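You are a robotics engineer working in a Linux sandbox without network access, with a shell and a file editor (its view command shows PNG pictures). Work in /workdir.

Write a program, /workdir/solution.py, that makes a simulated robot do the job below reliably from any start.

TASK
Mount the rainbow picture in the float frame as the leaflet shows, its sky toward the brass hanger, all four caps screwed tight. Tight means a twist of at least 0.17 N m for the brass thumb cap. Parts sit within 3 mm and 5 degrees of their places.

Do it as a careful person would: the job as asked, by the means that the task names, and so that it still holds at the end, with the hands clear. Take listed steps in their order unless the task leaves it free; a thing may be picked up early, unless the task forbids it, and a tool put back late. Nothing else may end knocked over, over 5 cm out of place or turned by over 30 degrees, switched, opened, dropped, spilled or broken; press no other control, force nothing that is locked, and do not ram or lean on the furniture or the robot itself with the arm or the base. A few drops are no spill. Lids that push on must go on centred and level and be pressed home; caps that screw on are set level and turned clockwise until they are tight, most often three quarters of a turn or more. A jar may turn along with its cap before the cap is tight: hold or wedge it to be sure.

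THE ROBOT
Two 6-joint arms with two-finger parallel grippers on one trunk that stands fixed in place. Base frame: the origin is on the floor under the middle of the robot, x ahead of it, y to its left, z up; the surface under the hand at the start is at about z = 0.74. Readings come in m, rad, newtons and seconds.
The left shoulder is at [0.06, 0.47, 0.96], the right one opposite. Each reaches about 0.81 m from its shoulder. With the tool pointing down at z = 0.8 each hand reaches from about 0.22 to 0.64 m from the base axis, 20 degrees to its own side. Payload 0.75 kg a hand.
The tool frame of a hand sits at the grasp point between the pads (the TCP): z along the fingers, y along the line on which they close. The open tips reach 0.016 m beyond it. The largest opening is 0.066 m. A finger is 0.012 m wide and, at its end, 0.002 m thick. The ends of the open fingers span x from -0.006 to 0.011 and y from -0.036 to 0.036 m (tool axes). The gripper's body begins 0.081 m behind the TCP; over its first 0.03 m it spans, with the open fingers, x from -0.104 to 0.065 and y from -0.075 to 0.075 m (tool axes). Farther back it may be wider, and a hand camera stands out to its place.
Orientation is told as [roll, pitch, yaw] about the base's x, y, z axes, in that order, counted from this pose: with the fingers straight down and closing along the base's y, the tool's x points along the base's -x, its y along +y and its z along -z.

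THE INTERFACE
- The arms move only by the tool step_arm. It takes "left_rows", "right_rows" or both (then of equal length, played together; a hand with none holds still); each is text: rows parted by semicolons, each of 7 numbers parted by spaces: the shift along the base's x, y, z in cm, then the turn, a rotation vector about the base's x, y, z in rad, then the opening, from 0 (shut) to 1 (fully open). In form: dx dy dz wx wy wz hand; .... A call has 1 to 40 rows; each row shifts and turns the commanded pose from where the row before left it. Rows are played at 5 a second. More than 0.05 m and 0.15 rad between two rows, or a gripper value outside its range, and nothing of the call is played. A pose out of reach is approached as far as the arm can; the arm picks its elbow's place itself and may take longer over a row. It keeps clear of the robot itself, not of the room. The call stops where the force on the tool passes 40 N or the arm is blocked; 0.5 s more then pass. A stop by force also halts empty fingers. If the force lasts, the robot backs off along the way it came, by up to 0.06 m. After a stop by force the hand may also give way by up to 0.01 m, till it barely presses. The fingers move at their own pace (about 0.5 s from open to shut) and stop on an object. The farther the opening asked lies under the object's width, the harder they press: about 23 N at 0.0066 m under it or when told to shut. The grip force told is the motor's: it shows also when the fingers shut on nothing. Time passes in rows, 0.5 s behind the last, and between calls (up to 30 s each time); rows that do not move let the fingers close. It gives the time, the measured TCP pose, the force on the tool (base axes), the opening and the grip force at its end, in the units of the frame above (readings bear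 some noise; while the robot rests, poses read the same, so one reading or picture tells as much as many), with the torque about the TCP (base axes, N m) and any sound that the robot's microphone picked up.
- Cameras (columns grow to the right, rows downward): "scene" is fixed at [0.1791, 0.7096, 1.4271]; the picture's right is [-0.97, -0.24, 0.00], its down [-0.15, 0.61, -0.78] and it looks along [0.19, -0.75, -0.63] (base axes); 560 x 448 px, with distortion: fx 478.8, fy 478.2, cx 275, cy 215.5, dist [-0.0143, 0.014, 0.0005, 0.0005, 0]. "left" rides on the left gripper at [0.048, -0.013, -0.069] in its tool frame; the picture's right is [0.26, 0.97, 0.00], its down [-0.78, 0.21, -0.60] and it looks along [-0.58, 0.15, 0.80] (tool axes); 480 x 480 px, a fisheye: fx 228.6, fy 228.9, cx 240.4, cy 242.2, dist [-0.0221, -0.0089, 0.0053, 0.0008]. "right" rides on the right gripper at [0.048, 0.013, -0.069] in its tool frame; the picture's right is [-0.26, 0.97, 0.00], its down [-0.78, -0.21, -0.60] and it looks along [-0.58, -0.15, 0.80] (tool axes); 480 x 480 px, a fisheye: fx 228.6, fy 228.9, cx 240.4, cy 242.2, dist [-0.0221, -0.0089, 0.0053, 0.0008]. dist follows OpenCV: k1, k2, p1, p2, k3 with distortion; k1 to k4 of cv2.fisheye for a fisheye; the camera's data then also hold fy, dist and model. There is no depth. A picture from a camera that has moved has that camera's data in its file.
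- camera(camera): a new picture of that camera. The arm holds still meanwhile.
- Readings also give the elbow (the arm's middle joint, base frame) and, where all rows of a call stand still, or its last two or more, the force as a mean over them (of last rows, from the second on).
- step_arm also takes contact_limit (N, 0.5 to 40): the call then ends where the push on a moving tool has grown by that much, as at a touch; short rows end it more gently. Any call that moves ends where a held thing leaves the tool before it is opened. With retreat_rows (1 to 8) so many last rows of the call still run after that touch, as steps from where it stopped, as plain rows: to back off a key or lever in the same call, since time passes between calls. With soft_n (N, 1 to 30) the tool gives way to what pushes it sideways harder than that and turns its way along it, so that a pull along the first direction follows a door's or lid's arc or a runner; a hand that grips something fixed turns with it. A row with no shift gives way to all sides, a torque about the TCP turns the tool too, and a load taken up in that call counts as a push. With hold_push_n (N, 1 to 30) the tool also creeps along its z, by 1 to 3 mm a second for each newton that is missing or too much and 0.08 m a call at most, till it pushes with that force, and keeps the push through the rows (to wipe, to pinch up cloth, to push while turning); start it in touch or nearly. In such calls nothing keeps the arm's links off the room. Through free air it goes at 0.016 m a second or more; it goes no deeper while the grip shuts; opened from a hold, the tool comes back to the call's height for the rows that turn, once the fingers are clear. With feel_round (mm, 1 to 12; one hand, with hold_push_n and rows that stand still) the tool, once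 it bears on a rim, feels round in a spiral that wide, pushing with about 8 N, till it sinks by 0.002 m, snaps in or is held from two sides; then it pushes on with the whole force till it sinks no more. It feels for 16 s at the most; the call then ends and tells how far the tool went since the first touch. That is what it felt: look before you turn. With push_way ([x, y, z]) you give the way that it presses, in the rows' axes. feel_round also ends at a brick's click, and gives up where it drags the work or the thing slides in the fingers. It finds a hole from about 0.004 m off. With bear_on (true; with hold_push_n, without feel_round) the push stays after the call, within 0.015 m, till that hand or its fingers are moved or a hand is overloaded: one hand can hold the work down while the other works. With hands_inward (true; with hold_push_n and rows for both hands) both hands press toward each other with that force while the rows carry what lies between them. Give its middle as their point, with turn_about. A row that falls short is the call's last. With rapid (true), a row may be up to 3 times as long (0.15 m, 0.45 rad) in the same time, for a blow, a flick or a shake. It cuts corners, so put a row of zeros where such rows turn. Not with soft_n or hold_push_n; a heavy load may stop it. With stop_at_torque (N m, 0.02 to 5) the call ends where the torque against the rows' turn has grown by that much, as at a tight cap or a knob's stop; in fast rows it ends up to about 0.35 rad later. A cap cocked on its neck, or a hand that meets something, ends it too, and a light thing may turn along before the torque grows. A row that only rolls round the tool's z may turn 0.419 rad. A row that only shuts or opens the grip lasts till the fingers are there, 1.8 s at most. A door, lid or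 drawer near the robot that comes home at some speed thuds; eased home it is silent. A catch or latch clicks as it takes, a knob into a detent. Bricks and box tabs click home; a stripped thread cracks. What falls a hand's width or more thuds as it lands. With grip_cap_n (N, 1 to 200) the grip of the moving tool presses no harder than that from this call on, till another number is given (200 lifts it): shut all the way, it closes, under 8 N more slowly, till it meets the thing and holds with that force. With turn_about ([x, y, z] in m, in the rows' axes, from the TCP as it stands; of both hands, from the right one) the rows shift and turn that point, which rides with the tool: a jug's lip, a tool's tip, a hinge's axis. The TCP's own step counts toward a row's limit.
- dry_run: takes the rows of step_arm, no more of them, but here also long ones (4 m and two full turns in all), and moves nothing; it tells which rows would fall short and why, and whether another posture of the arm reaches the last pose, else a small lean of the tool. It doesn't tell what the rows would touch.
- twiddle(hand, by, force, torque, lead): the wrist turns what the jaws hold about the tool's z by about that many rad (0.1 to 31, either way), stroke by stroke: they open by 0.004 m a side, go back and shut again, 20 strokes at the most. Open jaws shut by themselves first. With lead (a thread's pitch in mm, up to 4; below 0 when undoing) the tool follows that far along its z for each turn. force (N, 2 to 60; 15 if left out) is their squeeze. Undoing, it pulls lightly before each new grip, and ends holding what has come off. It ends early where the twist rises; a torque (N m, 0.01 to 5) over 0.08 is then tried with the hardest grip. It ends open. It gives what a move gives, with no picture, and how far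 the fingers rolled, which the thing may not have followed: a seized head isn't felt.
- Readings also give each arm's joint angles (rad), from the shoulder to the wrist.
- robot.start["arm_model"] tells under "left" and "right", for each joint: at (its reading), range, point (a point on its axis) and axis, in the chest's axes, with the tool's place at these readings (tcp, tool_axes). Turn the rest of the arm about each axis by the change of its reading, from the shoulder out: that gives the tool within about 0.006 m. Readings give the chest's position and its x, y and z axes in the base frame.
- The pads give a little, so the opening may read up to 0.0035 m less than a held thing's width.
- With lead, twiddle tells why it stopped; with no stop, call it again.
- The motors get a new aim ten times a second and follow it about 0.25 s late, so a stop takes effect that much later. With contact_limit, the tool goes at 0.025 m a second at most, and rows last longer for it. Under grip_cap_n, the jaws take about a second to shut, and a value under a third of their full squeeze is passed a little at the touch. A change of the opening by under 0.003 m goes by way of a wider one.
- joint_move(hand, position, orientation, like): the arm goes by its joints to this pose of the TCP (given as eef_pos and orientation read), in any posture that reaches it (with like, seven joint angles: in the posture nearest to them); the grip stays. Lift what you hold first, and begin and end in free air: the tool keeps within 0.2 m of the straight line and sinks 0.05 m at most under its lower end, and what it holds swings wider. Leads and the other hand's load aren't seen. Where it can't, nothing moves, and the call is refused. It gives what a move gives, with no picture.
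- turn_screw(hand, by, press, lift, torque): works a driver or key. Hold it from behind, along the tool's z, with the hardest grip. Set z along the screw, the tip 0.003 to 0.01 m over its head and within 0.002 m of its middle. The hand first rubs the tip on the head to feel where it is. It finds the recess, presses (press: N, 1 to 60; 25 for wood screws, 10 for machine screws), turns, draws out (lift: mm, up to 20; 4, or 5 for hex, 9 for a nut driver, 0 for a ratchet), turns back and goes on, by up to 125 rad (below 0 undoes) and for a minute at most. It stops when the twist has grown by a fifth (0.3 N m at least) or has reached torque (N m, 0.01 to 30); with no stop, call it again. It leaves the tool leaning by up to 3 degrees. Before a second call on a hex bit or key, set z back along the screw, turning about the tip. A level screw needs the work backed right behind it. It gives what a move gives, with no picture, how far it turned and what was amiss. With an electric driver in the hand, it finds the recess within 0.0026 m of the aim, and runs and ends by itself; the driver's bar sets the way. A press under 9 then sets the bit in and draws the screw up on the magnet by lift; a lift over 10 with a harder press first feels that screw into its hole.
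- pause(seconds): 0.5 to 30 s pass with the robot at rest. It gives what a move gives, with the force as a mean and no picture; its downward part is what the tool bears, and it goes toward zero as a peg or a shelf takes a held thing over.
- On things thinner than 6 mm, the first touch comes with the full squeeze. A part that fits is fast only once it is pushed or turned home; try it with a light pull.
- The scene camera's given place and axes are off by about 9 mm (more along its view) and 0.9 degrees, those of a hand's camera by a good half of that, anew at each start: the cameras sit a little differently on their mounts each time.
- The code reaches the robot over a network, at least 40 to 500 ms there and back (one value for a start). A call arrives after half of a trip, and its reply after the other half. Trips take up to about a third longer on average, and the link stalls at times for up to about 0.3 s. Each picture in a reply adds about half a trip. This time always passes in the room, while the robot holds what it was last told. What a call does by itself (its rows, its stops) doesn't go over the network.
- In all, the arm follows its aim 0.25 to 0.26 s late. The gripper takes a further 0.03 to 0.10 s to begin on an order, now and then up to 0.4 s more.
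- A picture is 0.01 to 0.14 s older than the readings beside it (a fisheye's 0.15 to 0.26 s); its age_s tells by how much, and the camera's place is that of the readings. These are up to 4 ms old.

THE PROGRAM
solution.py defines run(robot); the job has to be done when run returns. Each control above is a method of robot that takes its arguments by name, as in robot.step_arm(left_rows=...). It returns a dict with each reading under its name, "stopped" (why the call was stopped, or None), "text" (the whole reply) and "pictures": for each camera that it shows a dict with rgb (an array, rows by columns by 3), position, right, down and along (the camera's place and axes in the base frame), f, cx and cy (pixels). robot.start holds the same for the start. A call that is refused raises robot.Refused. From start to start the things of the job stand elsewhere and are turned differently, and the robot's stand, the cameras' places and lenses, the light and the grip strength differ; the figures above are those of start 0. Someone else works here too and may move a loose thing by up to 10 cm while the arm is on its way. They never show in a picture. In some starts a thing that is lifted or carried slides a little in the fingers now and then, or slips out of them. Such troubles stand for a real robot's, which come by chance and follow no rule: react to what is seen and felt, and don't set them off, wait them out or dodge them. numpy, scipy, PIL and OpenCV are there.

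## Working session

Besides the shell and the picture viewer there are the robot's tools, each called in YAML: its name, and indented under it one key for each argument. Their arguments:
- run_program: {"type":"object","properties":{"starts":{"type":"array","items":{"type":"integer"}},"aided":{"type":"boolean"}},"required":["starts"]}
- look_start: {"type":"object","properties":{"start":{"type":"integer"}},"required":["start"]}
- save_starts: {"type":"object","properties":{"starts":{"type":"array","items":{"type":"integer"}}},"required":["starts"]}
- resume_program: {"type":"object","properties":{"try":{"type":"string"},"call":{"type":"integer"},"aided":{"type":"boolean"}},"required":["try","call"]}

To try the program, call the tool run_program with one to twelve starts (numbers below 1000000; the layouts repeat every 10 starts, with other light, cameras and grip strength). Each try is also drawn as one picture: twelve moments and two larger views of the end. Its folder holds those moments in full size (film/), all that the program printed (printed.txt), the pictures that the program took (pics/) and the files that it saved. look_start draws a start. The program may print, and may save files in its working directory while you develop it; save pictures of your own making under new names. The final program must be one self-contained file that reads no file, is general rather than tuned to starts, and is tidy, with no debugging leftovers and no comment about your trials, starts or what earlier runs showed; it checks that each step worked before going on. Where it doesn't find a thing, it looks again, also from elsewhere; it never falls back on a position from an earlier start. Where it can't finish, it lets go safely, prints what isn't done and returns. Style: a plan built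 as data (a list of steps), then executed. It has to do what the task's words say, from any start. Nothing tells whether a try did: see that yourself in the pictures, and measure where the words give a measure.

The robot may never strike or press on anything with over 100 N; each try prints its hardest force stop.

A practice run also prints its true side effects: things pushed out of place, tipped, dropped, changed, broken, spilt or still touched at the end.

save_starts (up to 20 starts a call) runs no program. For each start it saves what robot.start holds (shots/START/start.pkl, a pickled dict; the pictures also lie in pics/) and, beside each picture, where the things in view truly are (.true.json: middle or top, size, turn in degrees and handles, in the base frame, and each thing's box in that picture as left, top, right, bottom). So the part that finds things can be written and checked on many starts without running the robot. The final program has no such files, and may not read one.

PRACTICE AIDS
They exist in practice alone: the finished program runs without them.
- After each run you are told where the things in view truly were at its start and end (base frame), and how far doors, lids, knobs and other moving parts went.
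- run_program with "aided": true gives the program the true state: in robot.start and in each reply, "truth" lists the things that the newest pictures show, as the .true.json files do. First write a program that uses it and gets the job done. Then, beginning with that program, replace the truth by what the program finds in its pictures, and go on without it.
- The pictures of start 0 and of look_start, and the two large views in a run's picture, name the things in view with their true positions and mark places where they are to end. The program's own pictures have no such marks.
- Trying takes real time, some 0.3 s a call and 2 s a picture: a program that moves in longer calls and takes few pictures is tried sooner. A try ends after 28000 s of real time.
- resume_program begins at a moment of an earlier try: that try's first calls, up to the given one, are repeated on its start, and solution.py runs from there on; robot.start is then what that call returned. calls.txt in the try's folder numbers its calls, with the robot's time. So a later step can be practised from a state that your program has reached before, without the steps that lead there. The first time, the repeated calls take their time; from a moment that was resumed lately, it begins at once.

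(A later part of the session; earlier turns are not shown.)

```bash
cd /workdir && cat src/75_plates.py src/80_screw.py
```

```text
# ---------------------------------------------------------------- mounting the plates
# A plate is pinched at one edge. Its far holes go on first, over a finger of the other hand, which
# keeps it from wedging; then it is let down level.

PINCH_DEPTH, FORK_OPENING, REST_SPAN = 0.022, 0.031, 0.146
CARRY_TILT, HOOK_TILT = 0.21, 0.245


def edge_of(T, arm):
    """The middle of a plate's lower edge on this arm's side, with x pointing into the plate."""
    inward = Y * SIDE[arm.hand]
    return T @ pose(-inward * PLATE_HALF, turn(Z * bearing(inward)))


def fork(arm, T, inset, rise, pitch, opening, depth=0.0):
    """A tool pose and an opening: the lower pad reaches by depth past a point near the edge of a plate at T."""
    along, _, up = turn(Y * pitch).T
    across = Y * SIDE[arm.hand]
    place = X * inset + Z * rise + along * (depth - TIP) + up * opening / 2 - across * 0.001
    return edge_of(T, arm) @ pose(place, np.column_stack([across, np.cross(along, across), along])), opening


def lifting_stages(arm, T):
    """Beside the plate's edge, round it, and up about the far rest till the jaws can shut."""
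    inward = np.linspace((-0.008, -0.01, 0.7, FORK_OPENING, 0.0), (0.0, -0.003, 0.62, FORK_OPENING, PINCH_DEPTH), 6)
    upward = [(REST_SPAN * (1 - np.cos(angle)), REST_SPAN * np.sin(angle), pitch, opening, PINCH_DEPTH)
              for angle, pitch, opening in np.linspace((0.0, 0.62, FORK_OPENING), (0.175, 0.38, 0.012), 10)]
    return [fork(arm, T, *stage) for stage in (*inward, *upward)]


def ledge(arm, back):
    return fork(arm, back.T, 0.01, 0.04, 0.6, FULL_WIDTH)


def parting_stages(arm, back, plate, opening):
    """Down to the plate's seat and out from under its edge."""
    rise = min(plate.seat + 0.0043, 0.036)
    return [fork(arm, back.T, inset, rise, 0.8, opening) for inset in (0.007, -0.006)]


def holder_of(rig, plate):
    return rig.arms[int(plate.place[1] < rig.kit.back.place[1])]


def in_the_way(rig, part, plates=None):
    """Whether a small part stands on a plate, or where a hand has to go to mount it."""
    for plate in plates or rig.kit.plates:
        stages = lifting_stages(holder_of(rig, plate), plate.T)[::5]
        stages += [parting_stages(arm, rig.kit.back, plate, FULL_WIDTH)[-1] for arm in rig.arms]
        if plate.spans(part.place) or min(part.distance(carry(T, hand_points(w))).min() for T, w in stages) < 0.007:
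            return True
    return False


def cut_off(rig, part, kind):
    """Whether the frame, with this kind of plate on it and slid a little, would keep the hands from the part."""
    easiest_way = lambda: min((way.cost for way in ways_to_take(rig, part)), default=np.inf)
    now, slid = easiest_way(), shifted(rig.kit.back.T, 0.006 * unit((part.place - rig.kit.back.place) * (1, 1, 0)))
    rig.kit.reserved = [Back(slid), *(kind(shifted(slid, Z * height)) for height in np.arange(BACK_TOP, kind.stack, 0.008))]
    later = easiest_way()
    rig.kit.reserved = []
    return later > now + 1


def make_room(rig, kind):
    take_stock(rig, kind)
    for part in list(rig.kit.parts):
        if in_the_way(rig, part, [rig.kit.known[kind]]) or cut_off(rig, part, kind):
            put_aside(rig, part)


def lopsidedness(kit, views, thing, corner, tint):
    """How much more of the tint a strip across the thing's +x end has than one across its other end."""
    strip = np.linspace(corner, np.multiply(corner, (1, -1, 1)), 15)
    ends = [colours_at(kit, views, carry(thing.T, strip * (end, 1, 1))) @ tint for end in (1, -1)]
    return np.median(ends[0]) - np.median(ends[1]) if min(map(len, ends)) else 0.0


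def check_sky(rig):
    """Makes sure that the picture's blue end and the frame's brass end point the same way."""
    take_stock(rig, Panel)
    kit, panel = rig.kit, rig.kit.known[Panel]
    arm = holder_of(rig, panel)
    rig.clear_way(arm)
    views = [rig.look_at(arm, thing.place, 0.2) for thing in (kit.back, panel)]
    sky = lopsidedness(kit, views, panel, (0.049, 0.06, PLATE_THICK), BLUE)
    brass = -lopsidedness(kit, views, kit.back, (0.084, 0.01, 0.024), BLUE)
    if sky * brass < -0.1:
        raise Trouble("the picture lies with its sky away from the hanger")


def close_in(rig, arm, goal):
    """Corrects an empty hand's pose, by its own pictures, till it is the one that goal() gives."""
    for _ in range(4):
        view = rig.look(arm)
        check_in_place(rig.kit, view.tool[:3, 3])
        if np.linalg.norm(gap(view.tool, goal())[:3]) < 0.002:
            break
        rig.descend(arm, goal())


def approach(rig, arm, goal, opening):
    """Takes an empty hand down to the pose that goal() gives."""
    rig.travel(arm, shifted(goal(), Z * 0.06), opening)
    for height in (0.025, 0.0):
        rig.look(arm)
        rig.descend(arm, shifted(goal(), Z * height))
    close_in(rig, arm, goal)


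def gripping(arm):
    return abs(arm.width - PLATE_THICK) < 0.002


def lift_plate(rig, arm, plate):
    plate.play = 0.004
    approach(rig, arm, lambda: lifting_stages(arm, plate.T)[0][0], FORK_OPENING)
    plate.laid = plate.T
    rig.follow(arm, lifting_stages(arm, plate.T))
    rig.grip(arm, 0.0)
    rig.kit.plates.remove(plate)
    arm.load, arm.hold = plate, inverse(fork(arm, pose(), 0.0, 0.0, 0.0, PLATE_THICK, PINCH_DEPTH - 0.003)[0])
    if not gripping(arm):
        raise Trouble(f"the {plate.name} was not caught")
    rig.move(arm, *(fork(arm, plate.laid, *stage, CARRY_TILT, PLATE_THICK, PINCH_DEPTH)[0] for stage in ((0.02, 0.06), (0.03, 0.095))))


def lay_back(rig, arm):
    """Returns the held plate to its rests; it has to be looked for anew."""
    plate, stages = arm.load, lifting_stages(arm, arm.load.laid)[::-1]
    if gripping(arm):
        rig.move(arm, shifted(arm.T, Z * 0.04), fork(arm, plate.laid, 0.02, 0.08, CARRY_TILT, PLATE_THICK, PINCH_DEPTH)[0])
        rig.move(arm, shifted(stages[0][0], Z * 0.02), pace=CREEP)
        rig.follow(arm, stages)
    plate.T, plate.play, plate.misses, arm.load = plate.laid, SHOVE, 1, None
    rig.kit.plates.append(plate)


def watch_plate(rig, holder, slip):
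    """Finds the held plate in the other hand's picture; it may have slid in the jaws by about slip."""
    plate, tool = holder.load, holder.actual
    expected = tool @ holder.hold
    plate.T = expected
    view = rig.peek(rig.other(holder), [plate])
    doubt = np.kron(np.eye(2), expected[:3, :3]) @ slack((slip, slip, 0.002), (3 * slip + 0.008, 0.015, 8 * slip))
    doubt[:3] += np.cross(doubt[3:].T, expected[:3, 3] - tool[:3, 3]).T
    if fit_plate(rig.kit, plate, [view], [expected], doubt) > 0.4:
        holder.hold = inverse(tool) @ plate.T
    elif slip < 0.01:
        watch_plate(rig, holder, 0.012)
    else:
        raise Trouble(f"the held {plate.name} was not seen")


def hook_on(rig, holder):
    """Sets the plate's far holes over their studs. Returns whether both have gone on."""
    plate, back = holder.load, rig.kit.back
    far = Y * SIDE[holder.hand] * STUDS[0, 1]
    holes = far + np.outer((1, -1), X * STUDS[0])
    misses = lambda: back.local(carry(plate.T, holes)) - holes - Z * STUD_TOP

    def at(height, tilt=CARRY_TILT):
        hinge = pose(far + Z * (STUD_TOP + height), turn(np.cross(Z, unit(far)) * tilt))
        return back.T @ hinge @ pose(-far) @ inverse(holder.hold)

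    rig.move(holder, shifted(at(0.02), -0.3 * far), pace=0.02)
    for step, height in enumerate((0.008, 0.005, 0.005, 0.005, 0.005, None)):
        if not gripping(holder):
            raise Trouble(f"the {plate.name} slipped out of the hand")
        holder.settle(holder.reading)
        watch_plate(rig, holder, 0.002 if step else 0.005)
        if height is None or step > 1 and np.abs(misses()[:, :2]).max() < 0.0012:
            break
        rig.descend(holder, at(height))
    rig.move(holder, at(-0.008, HOOK_TILT), pace=CREEP)
    watch_plate(rig, holder, 0.003)
    return misses()[:, 2].max() < -0.003


def let_down(rig, holder):
    """Opens the jaws and lowers the near edge on one finger. Takes it again if the near holes miss."""
    plate, back = holder.load, rig.kit.back
    rim = edge_of(plate.T, holder)[:3, 3]
    inset, _, rise = carry(inverse(edge_of(back.T, holder)), rim)
    depth = TIP - carry(inverse(holder.actual), rim)[2]
    stages = np.linspace((inset, rise, HOOK_TILT - 0.06, 0.008, depth), (0.0, 0.048, 0.6, FORK_OPENING, 0.013), 16)
    stages = [fork(holder, back.T, *stage) for stage in stages]
    rig.follow(holder, stages)
    plate.T = shifted(back.T, Z * 0.05)
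    views = [rig.peek(arm, [plate]) for arm in rig.arms]
    fit_plate(rig.kit, plate, views, [plate.T], slack((0.0015, 0.0015, 0.004), (0.04, 0.02, 0.01)))
    if edge_of(plate.T, holder)[2, 3] < STUD_TOP - 0.003:
        return True
    rig.follow(holder, stages[::-1])
    rig.grip(holder, 0.0)
    return False


def mount_plate(rig, kind):
    kit, plate = rig.kit, rig.kit.known[kind]
    holder = holder_of(rig, plate)
    helper = rig.other(holder)
    rig.clear_way(helper)
    approach(rig, helper, lambda: ledge(helper, kit.back)[0], FULL_WIDTH)
    lift_plate(rig, holder, plate)
    for _ in range(5):
        if hook_on(rig, holder) and let_down(rig, holder):
            break
        rig.move(holder, shifted(holder.T, Z * 0.022), pace=CREEP)
    else:
        raise Trouble(f"the {plate.name} would not go on the studs")
    holder.load = None
    for stage in range(2):
        goals = {arm: parting_stages(arm, kit.back, plate, arm.opening)[stage][0] for arm in rig.arms}
        rig.play({arm: paced(arm, straight(arm, [goal]), CREEP) for arm, goal in goals.items()})
    rig.play({arm: paced(arm, straight(arm, [shifted(arm.T, Z * 0.08 - Y * SIDE[arm.hand] * 0.01)]), SLOW) for arm in rig.arms})
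    plate.T, kit.back.play = shifted(kit.back.T, Z * plate.seat), 0.003
    views = [rig.look(arm, [plate]) for arm in rig.arms]
    seat = shifted(kit.back.T, Z * plate.seat)
    if fit_plate(kit, plate, views, [seat], sliding(0.001, 0.008)) < 0.4:
        raise Trouble(f"the {plate.name} does not lie in its place")
    kit.back.mount(plate)


# ---------------------------------------------------------------- screwing the caps

SCREW_OPENING, TIGHT_TWIST, SHORT_STROKE = 0.042, 0.17, 0.72


def screwing_pose(centre, yaw, lean):
    return pose(centre, turn(Z * yaw)) @ inverse(shifted(grasp(Cap, lean), -X * 0.0012))


def best_stroke(rig, cap):
    """The arm, its lean, the middle yaw and the sweep of the best stroke on this cap."""
    options = []
    for arm, lean in itertools.product(rig.arms, (0.0, 0.2, 0.35, 0.5, 0.65, 0.8)):
        radial, centre = bearing(cap.place - arm.root), np.r_[cap.place[:2], Cap.seat]

        def free(swing):
            T = screwing_pose(centre, radial + swing, lean)
            return arm.room(T) > 0.12 and strain(rig, arm, T, SCREW_OPENING, [cap]) < np.inf

        ends = [max([0, *itertools.takewhile(free, way * np.arange(0.0, 2.8, 0.1))], key=abs) for way in (1, -1)]
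        options.append(((ends[0] - ends[1]) * (1 - 0.7 * lean), arm, lean, radial + np.mean(ends), ends[0] - ends[1]))
    worth, *stroke = max(options, key=lambda option: option[0])
    if worth < 0.2:
        raise Trouble("a cap is out of reach")
    return stroke


class Screwing:
    """A hand at work on the cap of one stud. Its yaw falls as it turns the cap clockwise."""

    def __init__(self, rig, index):
        self.rig, self.index, self.back, self.cap = rig, index, rig.kit.back, rig.kit.back.on_stud(Cap, index)
        self.arm, self.lean, self.middle, self.sweep = best_stroke(rig, self.cap)
        self.yaw = None

    def pose(self, yaw):
        height = np.interp(self.cap.turned, (0, Cap.thread), (Cap.rest, Cap.seat))
        return screwing_pose(self.back.stud(self.index, height), yaw, self.lean)

    def swing(self, yaw, *shifts):
        """Turns the hand about the cap to this yaw, going over from the first shift to the second."""
        stages = zip(np.linspace(self.yaw, yaw, 16), np.linspace(*shifts, 16))
        self.rig.move(self.arm, *[shifted(self.pose(yaw), shift) for yaw, shift in stages][1:], pace=FAST)
        self.yaw = yaw

    def surround(self, yaw):
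        """Brings the open jaws round the cap at this yaw."""
        if self.yaw is None:
            self.rig.clear_way(self.arm)
            approach(self.rig, self.arm, lambda: self.pose(yaw), SCREW_OPENING)
            self.yaw = yaw
        else:
            self.swing(yaw, Z * 0.004, 0.0)
            close_in(self.rig, self.arm, lambda: self.pose(yaw))

    @contextlib.contextmanager
    def gripped(self, yaw):
        """Holds the cap, from this yaw on, for one stroke, which may shove the frame."""
        self.surround(yaw)
        self.rig.grip(self.arm, 0.0)
        self.back.play = SHOVE
        if not holding(self.arm, Cap, pose()):
            if self.cap.turned > 2 * np.pi:
                raise Trouble("the jaws missed a cap")
            del self.back.mounted[self.cap]
            lose(self.rig, self.arm, self.cap, self.back.stud(self.index), "was not caught on its stud")
        yield
        self.rig.grip(self.arm, SCREW_OPENING)

    def run_down(self):
        """Turns the cap down its thread in long strokes, each of which draws the frame a little toward its place."""
        count = int(np.ceil((Cap.thread - self.cap.turned) / self.sweep - 0.01))
        for left in range(count, 0, -1):
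            stroke = (Cap.thread - self.cap.turned) / left
            with self.gripped(self.middle + stroke / 2):
                homeward = np.clip(STUDS[self.index] - self.back.stud(self.index, 0.0), -0.0015, 0.0015)
                self.swing(self.yaw - stroke, 0.0, homeward + Z * (Cap.seat - Cap.rest) * stroke / Cap.thread)
                self.cap.turned += stroke

    def twists(self):
        """Makes a short stroke in three pushes, and gives the twist that the wrist tells after each."""
        for yaws in self.yaw - np.arange(1, 7).reshape(3, 2) * SHORT_STROKE / 6:
            whole = self.rig.follow(self.arm, [(self.pose(yaw), self.arm.opening) for yaw in yaws])
            self.yaw = yaws[-1]
            yield -self.arm.torque @ forward(self.arm.hand, self.arm.reading)[:3, 2] / np.cos(self.lean)
            if not whole or self.arm.width < 2 * Cap.radius - 0.003:
                break

    def tighten(self):
        """Returns whether the cap has stood the twist in three strokes, beyond what empty jaws feel.

        The pads slip on a tight cap and shove it aside, so the strokes are short and come from all sides.
        """
        self.surround(self.middle + SHORT_STROKE / 2)
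        friction, stood = np.mean(list(self.twists())), 0
        spread = max(0.0, self.sweep - SHORT_STROKE) * (0.2 if self.lean else 0.48)
        for stroke in range(10):
            with self.gripped(self.middle + SHORT_STROKE / 2 - spread * np.sin(2.2 * stroke)):
                stood += max(self.twists()) - friction > TIGHT_TWIST
            self.rig.look(self.arm)
            if stood == 3:
                break
        return stood == 3


def screw_cap(rig, index):
    """Puts a cap on a stud and screws it tight."""
    mount_part(rig, Cap, index)
    screwing = Screwing(rig, index)
    screwing.run_down()
    if not screwing.tighten():
        print("A cap is screwed down, but the fingers slip on it before the full twist is felt.")
    rig.move(screwing.arm, aloft(screwing.arm.T))
```

```bash
cd /workdir && cat src/40_arm.py src/60_find.py; cat dev/harness.py dev/w4.py
```

```text
# ---------------------------------------------------------------- the arms

FULL_WIDTH, TIP, LONGEST_ROW = 0.066, 0.016, (0.049, 0.148)
MOUNTS = {"left": pose([0.0476, -0.0127, -0.069], turn([-0.544, -0.418, 1.2645])),
          "right": pose([0.0476, 0.0127, -0.069], turn([-0.449, -0.5825, 1.7593]))}
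DEAD_BAND, DEAD_BAND_PER_SAG = np.array([4.3, 3.5, 2.2, 0.6, 0.8, 4.0]) * 1e-3, 0.47
ROBOT_STAND = np.array([[-1.0, -1.0, 0.0], [0.17, 1.0, 0.84]])
JOINTS_LOW = np.array([-2.9, -0.7, 0.55, -2.9, 0.22, -2.95])
JOINTS_HIGH = np.array([2.9, 1.215, 2.75, 2.9, 2.15, 2.95])
FINGER_BLADE = np.array([[-2.4, 0, 16], [7.3, 0, 16], [-2.4, 2, 16], [7.3, 2, 16], [13.7, 16, -16], [-14, 16, -16],
                         [-28, 7, -55], [20, 7, -55], [16, 30, -55], [-28, 30, -55]]) * 1e-3
FINGER_HEEL = np.array([[x, y, z] for x in (-22, 16)
                        for y, z in ((16, -17), (27, -22), (36, -29), (40, -40), (40, -62), (8, -62))]) * 1e-3

# A finger's cross-sections: z, least x, greatest x, thickness.
FINGER_SECTIONS = np.array([[-80, -28, 20, 33], [-55, -28, 20, 33], [-30, -20, 16, 31], [-22, -17, 15, 27],
                            [-16, -14, 13.7, 16], [16, -3, 8, 2.3]]) * 1e-3
# Opposite corners of the gripper's rail, side block, camera and wrist.
HAND_BOXES = np.array([[[-28, -75, -105], [24, 75, -81]], [[-104, -28, -135], [-28, 28, -92]],
                       [[24, -30, -100], [65, 30, -66]], [[-32, -32, -225], [32, 32, -105]]]) * 1e-3


def finger_solids(width):
    return [(solid + Y * width / 2) * (1, sign, 1) for sign in (1, -1) for solid in (FINGER_BLADE, FINGER_HEEL)]


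def lattice(low, high, spacing):
    """Points on the faces of a box, no farther apart than spacing."""
    runs = [np.linspace(a, b, int(np.ceil((b - a) / spacing)) + 1) for a, b in zip(low, high)]
    points = np.array(list(itertools.product(*runs)))
    return points[((points == low) | (points == high)).any(1)]


@functools.cache
def hand_points(width):
    """Points on the skin of a hand, in tool axes."""
    finger = []
    for z in TIP + 0.008 - np.geomspace(0.008, 0.1, 16):
        low, high, thick = (np.interp(z, FINGER_SECTIONS[:, 0], column) for column in FINGER_SECTIONS.T[1:])
        finger += [(x, y + width / 2, z) for x, y in lattice((low, 0), (high, thick), 0.01)]
    return np.vstack([finger, np.multiply(finger, (1, -1, 1)), *(lattice(*box, 0.02) for box in HAND_BOXES)])


def gravity_levers(hand, q):
    """The lever of the hand's weight about each joint, and that of the elbow's weight."""
    T, axes, points = chain(hand, q)
    return [(np.cross(weight - points, -Z) * axes).sum(1) for weight in (T[:3, 3] - 0.1 * T[:3, 2], points[2])]


class Fingers(Rigid):
    """The fingers' outline as their own camera sees it, in tool axes."""

    def __init__(self, width):
        super().__init__(np.eye(4))
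        self.width = width

    def marks(self, eye):
        edges = (((5.2, 0, 16), (-0.3, 0, 16), (0, -1, 1), 0.001),
                 ((-3.2, 0.22, 13.8), (-18.9, 4.56, -30), (-1, -1, 0), 0.002),
                 ((7.65, 2.9, 14.1), (13.35, 15.0, -14.1), (1, 1, 0), 0.0015))
        return np.vstack([line_marks(*((np.array(end) * 1e-3 + Y * self.width / 2) * (1, sign, 1) for end in (a, b)),
                                     np.multiply(outward, (1, sign, 1)), spacing, tint=DARK, weight=3.0)
                          for sign in (1, -1) for a, b, outward, spacing in edges])


class Arm:
    """One arm, with a Kalman filter for what parts its readings from its true pose in kit axes.

    The errors: the base's pose (6), joint offsets (6), sag of four joints, the camera's mount (6).
    """
    PRIOR = np.r_[0.02, 0.02, 0.006, 0.004, 0.004, 0.06,
                  0.01, 0.01, 0.012, 0.04, 0.04, 0.04, [0.006] * 4, [0.005] * 3, [0.005] * 3]
    UNMODELLED = np.r_[[0.0008] * 3, [0.004] * 3]

    def __init__(self, hand):
        self.hand = hand
        self.base = pose(-Z * TABLE_HEIGHT)
        self.errors = np.zeros(len(self.PRIOR))
        self.doubt = np.diag(self.PRIOR ** 2)
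        self.reading = self.aim = self.width = self.force = self.torque = None
        self.drift = np.zeros(6)
        self.opening = FULL_WIDTH
        self.mount_known = False
        self.load = self.hold = None

    def read(self, reply):
        get = lambda name: np.array(reply[f"{self.hand}_{name}"], float)
        told = pose(get("eef_pos"), Rotation.from_euler("xyz", get("orientation")).as_matrix() @ DOWN)
        angles = np.delete(get("joint angles"), 2)
        solved = backward(self.hand, told, angles)
        self.reading = angles if solved is None or np.abs(solved - angles).max() > 0.02 else solved
        self.width, self.force, self.torque = float(get("gripper_width")), get("wrist_force"), get("ft_torque")

    def offsets(self, q, errors):
        levers = gravity_levers(self.hand, q)[0][1:5] / (0.5, 0.3, 0.1, 0.1)
        return errors[6:12] + np.r_[0, errors[12:16] * levers, 0]

    def stand(self, errors):
        return pose(errors[:3], turn(errors[3:6])) @ self.base

    def tool(self, q, errors=None):
        errors = self.errors if errors is None else errors
        return self.stand(errors) @ forward(self.hand, q + self.offsets(q, errors))

    def mount(self, errors=None):
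        return nudged(MOUNTS[self.hand], (self.errors if errors is None else errors)[16:])

    @property
    def T(self):
        """Where the tool is meant to be."""
        return self.tool(self.aim)

    @property
    def actual(self):
        return self.tool(self.reading)

    @property
    def root(self):
        return carry(self.stand(self.errors), shoulder(self.hand))

    def solids(self):
        """The corners of convex solids round the hand and the forearm, in kit axes."""
        boxes = [np.array(list(itertools.product(*box.T))) for box in HAND_BOXES]
        cube = np.array(list(itertools.product((-0.03, 0.03), repeat=3)))
        elbow, wrist = carry(self.stand(self.errors), chain(self.hand, self.reading)[2][2:4])
        return [carry(self.actual, solid) for solid in finger_solids(self.width) + boxes] + [np.vstack([elbow + cube, wrist + cube])]

    def stand_clearance(self, points):
        return box_distance(carry(inverse(self.stand(self.errors)), points), *ROBOT_STAND)

    def joints(self, T, near=None):
        q = backward(self.hand, inverse(self.stand(self.errors)) @ T, near)
        return None if q is None else q - self.offsets(q - self.offsets(q, self.errors), self.errors)

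    def room(self, T):
        """How far (rad) the joints stay from their limits at this pose; below 0 it is out of reach."""
        q = self.joints(T)
        return -1.0 if q is None else min((q - JOINTS_LOW).min(), (JOINTS_HIGH - q).min())

    def calibrate_mount(self, view):
        """Finds the camera's true place on the hand from the fingers in its picture."""
        fingers = Fingers(self.width)
        view.T, view.slack = MOUNTS[self.hand], slack(0.005, 0.005)
        fit = Fit([view], [fingers], reaches=(30, 10, 4, 2), guesses=200)
        self.mount_known = fit.support(fingers) > 0.6
        if self.mount_known:
            self.errors[16:] = gap(MOUNTS[self.hand], view.T)
            self.doubt[16:, 16:] = fit.spread(view)

    def predict(self, q):
        """The camera's pose at these readings, its slopes by the errors, and its covariance."""
        camera = lambda errors: self.tool(q, errors) @ self.mount(errors)
        T = camera(self.errors)
        slopes = np.column_stack([gap(T, camera(self.errors + e * 1e-4)) * 1e4 for e in np.eye(len(self.errors))])
        return T, slopes, slopes @ self.doubt @ slopes.T + np.diag(self.UNMODELLED ** 2)

    def learn(self, slopes, before, step, after):
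        gain = self.doubt @ slopes.T @ np.linalg.inv(before)
        self.errors = self.errors + gain @ step
        self.doubt = self.doubt - gain @ (before - after) @ gain.T
        self.doubt[:12, :12] += np.diag(np.r_[[1e-4] * 6, [3e-4] * 6] ** 2)

    def settle(self, q):
        """Takes in that the arm has come to rest at q in free air; half of a small miss is chance."""
        miss = np.linalg.norm(gap(forward(self.hand, q), forward(self.hand, self.aim)) * np.repeat((1.0, 0.08), 3))
        self.aim = self.aim + (q - self.aim) * np.interp(miss, (0.002, 0.006), (0.55, 1.0))

    def command(self):
        """The pose to ask for, so that the soft joints stop at the aim despite weight and friction."""
        hand, elbow = gravity_levers(self.hand, self.aim)
        sag = hand * (0, 0.027, 0.035, 0.07, 0.07, 0) + elbow * (0, 0.038, 0, 0, 0, 0)
        return forward(self.hand, self.aim - sag + (DEAD_BAND + DEAD_BAND_PER_SAG * np.abs(sag)) * self.drift)

    def rows(self, path, openings):
        """The rows that lead along a joint path."""
        rows, last = [], self.command()
        for q, opening in zip(path, openings):
            self.drift = np.clip(self.drift + (q - self.aim) / 0.0006, -1, 1)
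            self.aim, self.opening = q, opening
            step = gap(last, self.command())
            step /= max(1.0, *np.linalg.norm(step.reshape(2, 3), axis=1) / LONGEST_ROW)
            last = nudged(last, step)
            rows.append(" ".join(f"{v:.5f}" for v in (*step[:3] * 100, *step[3:], opening / FULL_WIDTH)))
        return ";".join(rows)


# ---------------------------------------------------------------- finding things

# What each hand looks at on its own side: x, y, the camera's distance, its twist and its lean.
SURVEY = ((-0.1, 0.16, 0.26, -0.7, -0.1), (0.15, 0.04, 0.22, -0.4, 0.2), (0.13, 0.18, 0.2, 0.3, 0.15),
          (0.12, 0.35, 0.2, 1.2, 0.0), (-0.08, 0.38, 0.19, -0.9, -0.2), (-0.12, 0.27, 0.21, 0.4, 0.0))
# Where a hand goes when it does not see the frame: its first joint, and its roll.
LOOKOUTS = ((0.7, 0.6), (0.3, 0.0), (1.0, 1.2), (0.6, -0.6))
WRIST_ERROR = 0.1


def frame_guesses(view):
    """Kit poses, in the view's axes, at which a dark rectangle lies on something light."""
    across = np.linspace(-0.7, 0.7, 4)
    inside = np.array([(x, y, 0) for x in across for y in across]) * BACK_HALF
    around = [normal * (BACK_HALF + 0.032) + along * BACK_HALF * share
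              for normal, along in ((X, Y), (-X, Y), (Y, X), (-Y, X)) for share in across]
    places = np.array(list(itertools.product(np.arange(0.25, 0.7, 0.012), np.arange(-0.35, 0.35, 0.012), [0.0])))
    guesses = []
    for yaw in np.linspace(-0.6, 0.6, 11):
        pixels = view.project(places[:, None] + np.vstack([inside, around]) @ turn(Z * yaw).T + Z * BACK_TOP)
        light = np.ma.masked_array(np.log(view.colours(pixels)[..., 1] + 12), ~view.shows(pixels))
        inner, sides = light[:, :16], light[:, 16:].reshape(-1, 4, 4).mean(2)
        contrast = (sides - inner.mean(1)[:, None]).filled(0.25).clip(max=1.0)
        scores = (contrast.mean(1) + contrast.min(1) - inner.std(1)).filled(-9) - 0.3 * abs(yaw)
        guesses += [(scores[k], places[k], yaw) for k in np.argsort(-scores)[:40]]
    distinct = []
    for _, place, yaw in sorted(guesses, key=lambda guess: -guess[0]):
        if len(distinct) < 4 and all(np.linalg.norm(place - T[:3, 3]) > 0.04 for T in distinct):
            distinct.append(pose(place, turn(Z * yaw)))
    return distinct


def spot_frame(rig, arm, picture):
    """How well the board and the frame show in this picture, and the kit's pose in base axes."""
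    view, kit = rig.frame_view(arm, picture), rig.kit
    camera, results = view.T, []
    for guess in frame_guesses(view):
        view.T, view.slack = inverse(guess) @ camera, slack(0.012, 0.05)
        kit.back.T, kit.back.slack = pose(), sliding(0.004, 0.02)
        fit = Fit([view], [kit.board, kit.back], [kit.back], (36, 12, 5, 3), 200)
        yaw = gap(view.T, camera)[5]
        level = turn(Z * (yaw - np.clip(yaw, -WRIST_ERROR, WRIST_ERROR)))
        place = (camera[:3, 3] - level @ view.place) * (1, 1, 0)
        shown = min(fit.tally(thing)[0] / (fit.tally(thing)[1] + 30) for thing in (kit.board, kit.back))
        results.append((shown, pose(place + Z * TABLE_HEIGHT, level)))
    kit.back.T = pose()
    return max(results, key=lambda result: result[0])


def find_frame(rig):
    """Sets up the kit's axes from the first pictures, or from further ones."""
    results = [spot_frame(rig, arm, rig.robot.start["pictures"][arm.hand]) for arm in rig.arms]
    for (swing, roll), arm in itertools.product(LOOKOUTS, rig.arms):
        if max(shown for shown, _ in results) > 0.4:
            break
        rig.clear_way(arm)
        rig.travel(arm, arm.tool(np.array([swing, 0.1, 1.5, 0.0, 1.45, roll])))
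        results.append(spot_frame(rig, arm, rig.robot.camera(camera=arm.hand)["pictures"][arm.hand]))
    shown, place = max(results, key=lambda result: result[0])
    if shown < 0.3:
        raise Trouble("the frame was not found")
    rig.kit.back.play = 0.004
    for arm in rig.arms:
        arm.base = inverse(place)
    spot_plates(rig.kit, [rig.locate(arm, rig.frame_view(arm, rig.robot.start["pictures"][arm.hand])) for arm in rig.arms])


def fit_plate(kit, plate, views, guesses, doubt):
    """Sets the plate to the best fit near one of the guesses. Returns how well it shows there."""
    results = []
    for guess in guesses:
        plate.T, plate.slack = guess, doubt
        found, sought = Fit(views, [plate], kit.screens(), (28, 10, 5, 3), 100).tally(plate)
        results.append((found / (sought + 15), plate.T))
    shown, plate.T = max(results, key=lambda result: result[0])
    plate.slack = slack()
    return shown


def spot_plates(kit, views):
    """Looks on the rests for the plates that are not known yet."""
    for kind in (Panel, Pane):
        if kind not in kit.known:
            plate = kind(pose())
            if fit_plate(kit, plate, views, [rests.T for rests in kit.rests], sliding(0.01, 0.05)) > 0.45:
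                plate.play = 0.002
                kit.known[kind] = plate
                kit.plates.append(plate)


def check_in_place(kit, point):
    """Ends the attempt if the pictures keep missing the frame or plate next to this point."""
    thing = min(kit.loose(), key=lambda thing: thing.distance(point))
    if thing.misses > 2:
        raise Trouble(f"the {thing.name} is no longer in its place")


def find_strays(rig):
    """Looks round about for the frame or a plate that no longer shows in its place."""
    steps = np.linspace(-0.1, 0.1, 9)
    for thing in rig.kit.loose():
        if thing.misses:
            arm, before = rig.nearest(thing.place), thing.T
            rig.clear_way(arm)
            views = [rig.look_at(arm, thing.place, 0.24, twist) for twist in (-0.7, 0.7)]
            guesses = [shifted(before, (x, y, 0)) for x in steps for y in steps]
            if thing.misses and fit_plate(rig.kit, thing, views, guesses, sliding(0.015, 0.15)) < 0.45:
                thing.T = before
                raise Trouble(f"the {thing.name} was not found")
            thing.play, thing.misses = 0.003, 0


def survey(rig):
    """Pictures of the whole work place; each survey looks from elsewhere."""
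    views, variant = [], next(rig.surveys)
    for arm in rig.arms:
        rig.clear_way(arm)
        side = SIDE[arm.hand]
        for x, y, distance, twist, lean in SURVEY:
            point = np.array([x, -side * y, BOARD_TOP]) + heading(2.4 * variant) * 0.04 * (variant > 0)
            with contextlib.suppress(Trouble):
                views.append(rig.look_at(arm, point, distance, side * twist * (-1) ** variant, lean))
                spot_plates(rig.kit, views[-1:])
    return [view for view in views if view.placed]

# ======== dev harness
import pickle, time, traceback
class Rec:
    def __init__(s,robot):
        s.r=robot; s.start=robot.start; s.Refused=robot.Refused; s.log=[('start',{},{})]; s.truth=robot.start.get('truth') or []; s.out=open('out.txt','w'); s.t=0; s.views=[]; s.depth=0; s.snaps={}
        b=[t for t in s.truth if 'board' in t['name']]
        s.O=np.array(b[0]['centre'])*(1,1,0)+(.01,0,.74) if b else None
    def __getattr__(s,n):
        def f(**k):
            r=getattr(s.r,n)(**k); s.log.append((n,k,{a:b for a,b in r.items() if a not in('pictures','text','arm_model')})); s.t=r.get('time',s.t)
            if n!='camera': s.last=r
            if r.get('truth'): s.truth=r['truth']
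            ex={a:b for a,b in r.items() if a not in('stopped','text','time','truth','pictures','taken','arm_model','stops so far') and not a.startswith(('left_','right_','chest','left joints','right joints')) and 'mean' not in a}
            if r.get('stopped') or ex: s.say('!!',n,r.get('stopped'),ex)
            return r
        return f
    def say(s,*a):
        f=lambda x:'%.2f'%x if isinstance(x,(float,np.floating)) else '['+' '.join('%.1f'%v for v in x.ravel())+']' if isinstance(x,np.ndarray) else x
        print(len(s.log)-1,' '*s.depth,*map(f,a),file=s.out,flush=True)
    def things(s,name): return [(np.array(t['centre'])-s.O,t['yaw'],t['tilt']) for t in s.truth if name in t['name']]
    def tell(s,name,near=None):
        T=s.things({'picture':'gem','pane':'acrylic'}.get(name,name))
        if near is not None: T=sorted(T,key=lambda t:np.linalg.norm(t[0]-near))[:1]
        return ' '.join('T(%.0f %.0f %.0f y%.0f t%.0f)'%(*t[0]*1e3-(12*(name=='back'),0,0),t[1],t[2]) for t in T)
    def save(s): pickle.dump(dict(log=s.log,views=s.views,O=s.O,snaps=s.snaps),open('log.pkl','wb'))
def freeze(rig,ns=None):
    import io
    ns=ns or globals(); f=io.BytesIO(); p=type('P',(pickle.Pickler,),dict(persistent_id=lambda s,o:o.__name__ if isinstance(o,type) and o.__name__ in('Arm','Kit','Board','Back','Rests','Panel','Pane','Spacer','Cap') else None))(f); p.dump((rig.kit,rig.arms)); return f.getvalue()
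def thaw(b):
    import io
    return type('U',(pickle.Unpickler,),dict(persistent_load=lambda s,n:globals()[n]))(io.BytesIO(b)).load()
def hook(owner,name,after=None,before=None):
    d=globals() if owner is None else None; f=d[name] if d else getattr(owner,name)
    def g(*a,**k):
        if before: before(*a,**k)
        r=f(*a,**k)
        if after: after(r,*a,**k)
        return r
    if d: d[name]=g
    else: setattr(owner,name,g)
def desc(p): return 'None' if p is None else '%s%s(%.0f %.0f %.0f)%s'%(p.name,'L%.0f'%np.degrees(bearing(p.axis)) if p.lying else 'U'*int(p.axis[2]<0),*p.place*1e3,'%.2f'%p.shown if hasattr(p,'shown') else '')
def trace(R):
    import sys
    caller=lambda:sys._getframe(3).f_code.co_name
    def loc(v,rig,arm,view,screens=()):
        R.view=v; R.views.append(dict(n=len(R.log)-1,hand=arm.hand,T=v.T,tool=v.tool,sup=v.fit.support(v),back=rig.kit.back.T,width=arm.width,free=np.packbits(v.free),act=arm.actual,aim=arm.T))
        if not v.placed or v.fit.support(rig.kit.back)<.4 and v.fit.tally(rig.kit.back)[1]>30: R.say('weak view',arm.hand,v.fit.support(v),[np.int32(v.fit.tally(b)).tolist() for b in rig.kit.landmarks()])
    hook(Rig,'locate',loc)
    for n in('perform','pick','best_stroke','approach'): hook(None,n,before=lambda rig,*a,n=n:R.snaps.update({len(R.log)-1:freeze(rig)}))
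    hook(None,'perform',before=lambda rig,name,*a:R.say('==',name,'t=%.0f'%R.t,rig.kit.back.place[:2]*1e3,np.degrees(bearing(rig.kit.back.T[:3,0])),R.tell('back')))
    hook(None,'collect',lambda r,rig,*a:R.say('parts',*map(desc,rig.kit.parts)))
    hook(None,'inspect',lambda r,rig,g:R.say('inspect',desc(g),'->',desc(r),R.tell(g.name,g.place)))
    hook(None,'hollowness',lambda r,k,v,p,e:r and p.name=='cap' and R.say(' hollow',e,np.array(r)*10))
    hook(None,'refit',lambda r,k,v,p,reach:caller()!='examine' and R.say(' refit',caller(),r,p.place*1e3,R.tell(p.name,p.place),'sup',v[0].fit.support(v[0])))
    hook(None,'pick',lambda r,rig,t:R.say(' caught',t.arm.width*1e3,(t.arm.hold-t.hold)[:3,3]*1e3),lambda rig,t:R.say('pick',desc(t.part),t.arm.hand,'cost',t.cost,'lean %.0f'%np.degrees(np.arctan2(-t.hold[0,2],-t.hold[2,2]))))
    fits=[]
    hook(Fit,'__init__',lambda r,s,*a,**k:(fits.append(s),len(fits)>3 and fits.pop(0)))
    hook(None,'watch_load',lambda r,rig,arm,look:R.say(' load',caller(),*[f.support(arm.load) for f in fits[-2:]],gap(arm.load.caught,arm.hold)[[0,1,2,4]]*1e3,'at',arm.load.place*1e3,R.tell(arm.load.name,arm.load.place),'sup',R.view.fit.support(R.view),'F',arm.force))
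    hook(None,'fit_plate',lambda r,k,p,*a:(caller()!='spot_plates' or r>.45) and R.say(' plate',caller(),r,(p.place+.002*Z)*1e3,np.degrees(turn_vector(p.T[:3,:3])),R.tell(p.name),R.tell('back')))
    hook(None,'lift_plate',lambda r,rig,arm,p:R.say(' lifted',arm.width*1e3,R.tell(p.name)))
    for n in('hook_on','let_down','slip_on'): hook(None,n,lambda r,*a,n=n:R.say(n,r))
    hook(None,'lose',before=lambda rig,arm,p,pt,why:R.say('LOST',desc(p),why,arm.width*1e3,R.tell(p.name,pt)))
    def rel(arm):
        c=R.things('cap')
        return R.tell('cap',arm.actual[:3,3]) if c else ''
    def rely(s): return min(R.things('cap'),key=lambda t:np.linalg.norm(t[0]-s.back.stud(s.index)))[1]-R.things('back')[0][1] if R.things('cap') and R.things('back') else 0
    dl=lambda s:int((s.cap.__dict__.setdefault('y0',rely(s))-rely(s)+180)%360-180)
    hook(Screwing,'__init__',lambda r,s,*a:R.say('screwing',s.arm.hand,s.lean,s.sweep,dl(s)))
    hook(Screwing,'swing',lambda r,s,*a:s.arm.opening==0 and R.say(' turn',dl(s),'M',s.arm.torque*100,'w',s.arm.width*1e3,R.last[s.arm.hand+'_grasp_force'],rel(s.arm),s.back.place[:2]*1e3))
    tw0=Screwing.twists
    def tw(s):
        o=[(t,dl(s),s.arm.width*1e3) for t in tw0(s)]; R.say(' air' if s.arm.opening else ' twist',*['%d/%.0f/%.1f'%(d,t*100,w) for t,d,w in o],rel(s.arm)); return [t for t,*_ in o]
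    Screwing.twists=tw
    hook(Screwing,'tighten',lambda r,s:R.say('tight',r,dl(s),'F',R.last[s.arm.hand+'_grasp_force']))
    hook(None,'way_out',lambda r,*a:r is not Z and R.say(' way',r*10))
    hook(None,'close_in',lambda r,rig,arm,goal:R.say(' close',arm.hand[0],gap(goal(),R.view.tool)[:3]*1e3))
    hook(None,'lopsidedness',lambda r,*a:R.say(' lop',r))
    hook(Trouble,'__init__',before=lambda s,*a:R.say('TROUBLE',*a))
    for f in globals().get('TRACERS',[]): f(R)
run0=run
def run(robot):
    global R
    R=Rec(robot); trace(R)
    try: run0(R)
    except Exception: R.say(traceback.format_exc()); raise
    finally: R.say('end t=%.0f'%R.t); R.save()
from fake import *
from lay import LAY
O,things=LAY[4]; rig=Rig(FakeBot(4))
for a in rig.arms: a.base=pose(-O)
for yaw in (1,91):
  p=Spacer(pose((.186,-.064,.009),turn(Z*np.radians(yaw))@turn(Y*np.pi/2))); rig.kit.parts=[p]
  t=time.time(); W=ways_to_take(rig,p); print(len(W),time.time()-t)
  for w in W[:6]:
    T=w.start@inverse(w.hold); print(w.arm.hand,'%.2f'%w.cost,'cross',round(w.hold[1,2]),'tilt',np.degrees(np.arccos(-T[2,2])).round(),w.arm.joints(T),'room %.2f'%w.arm.room(T),'tresp',trespass(carry(T,hand_points(.032))).max().round(3))
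```

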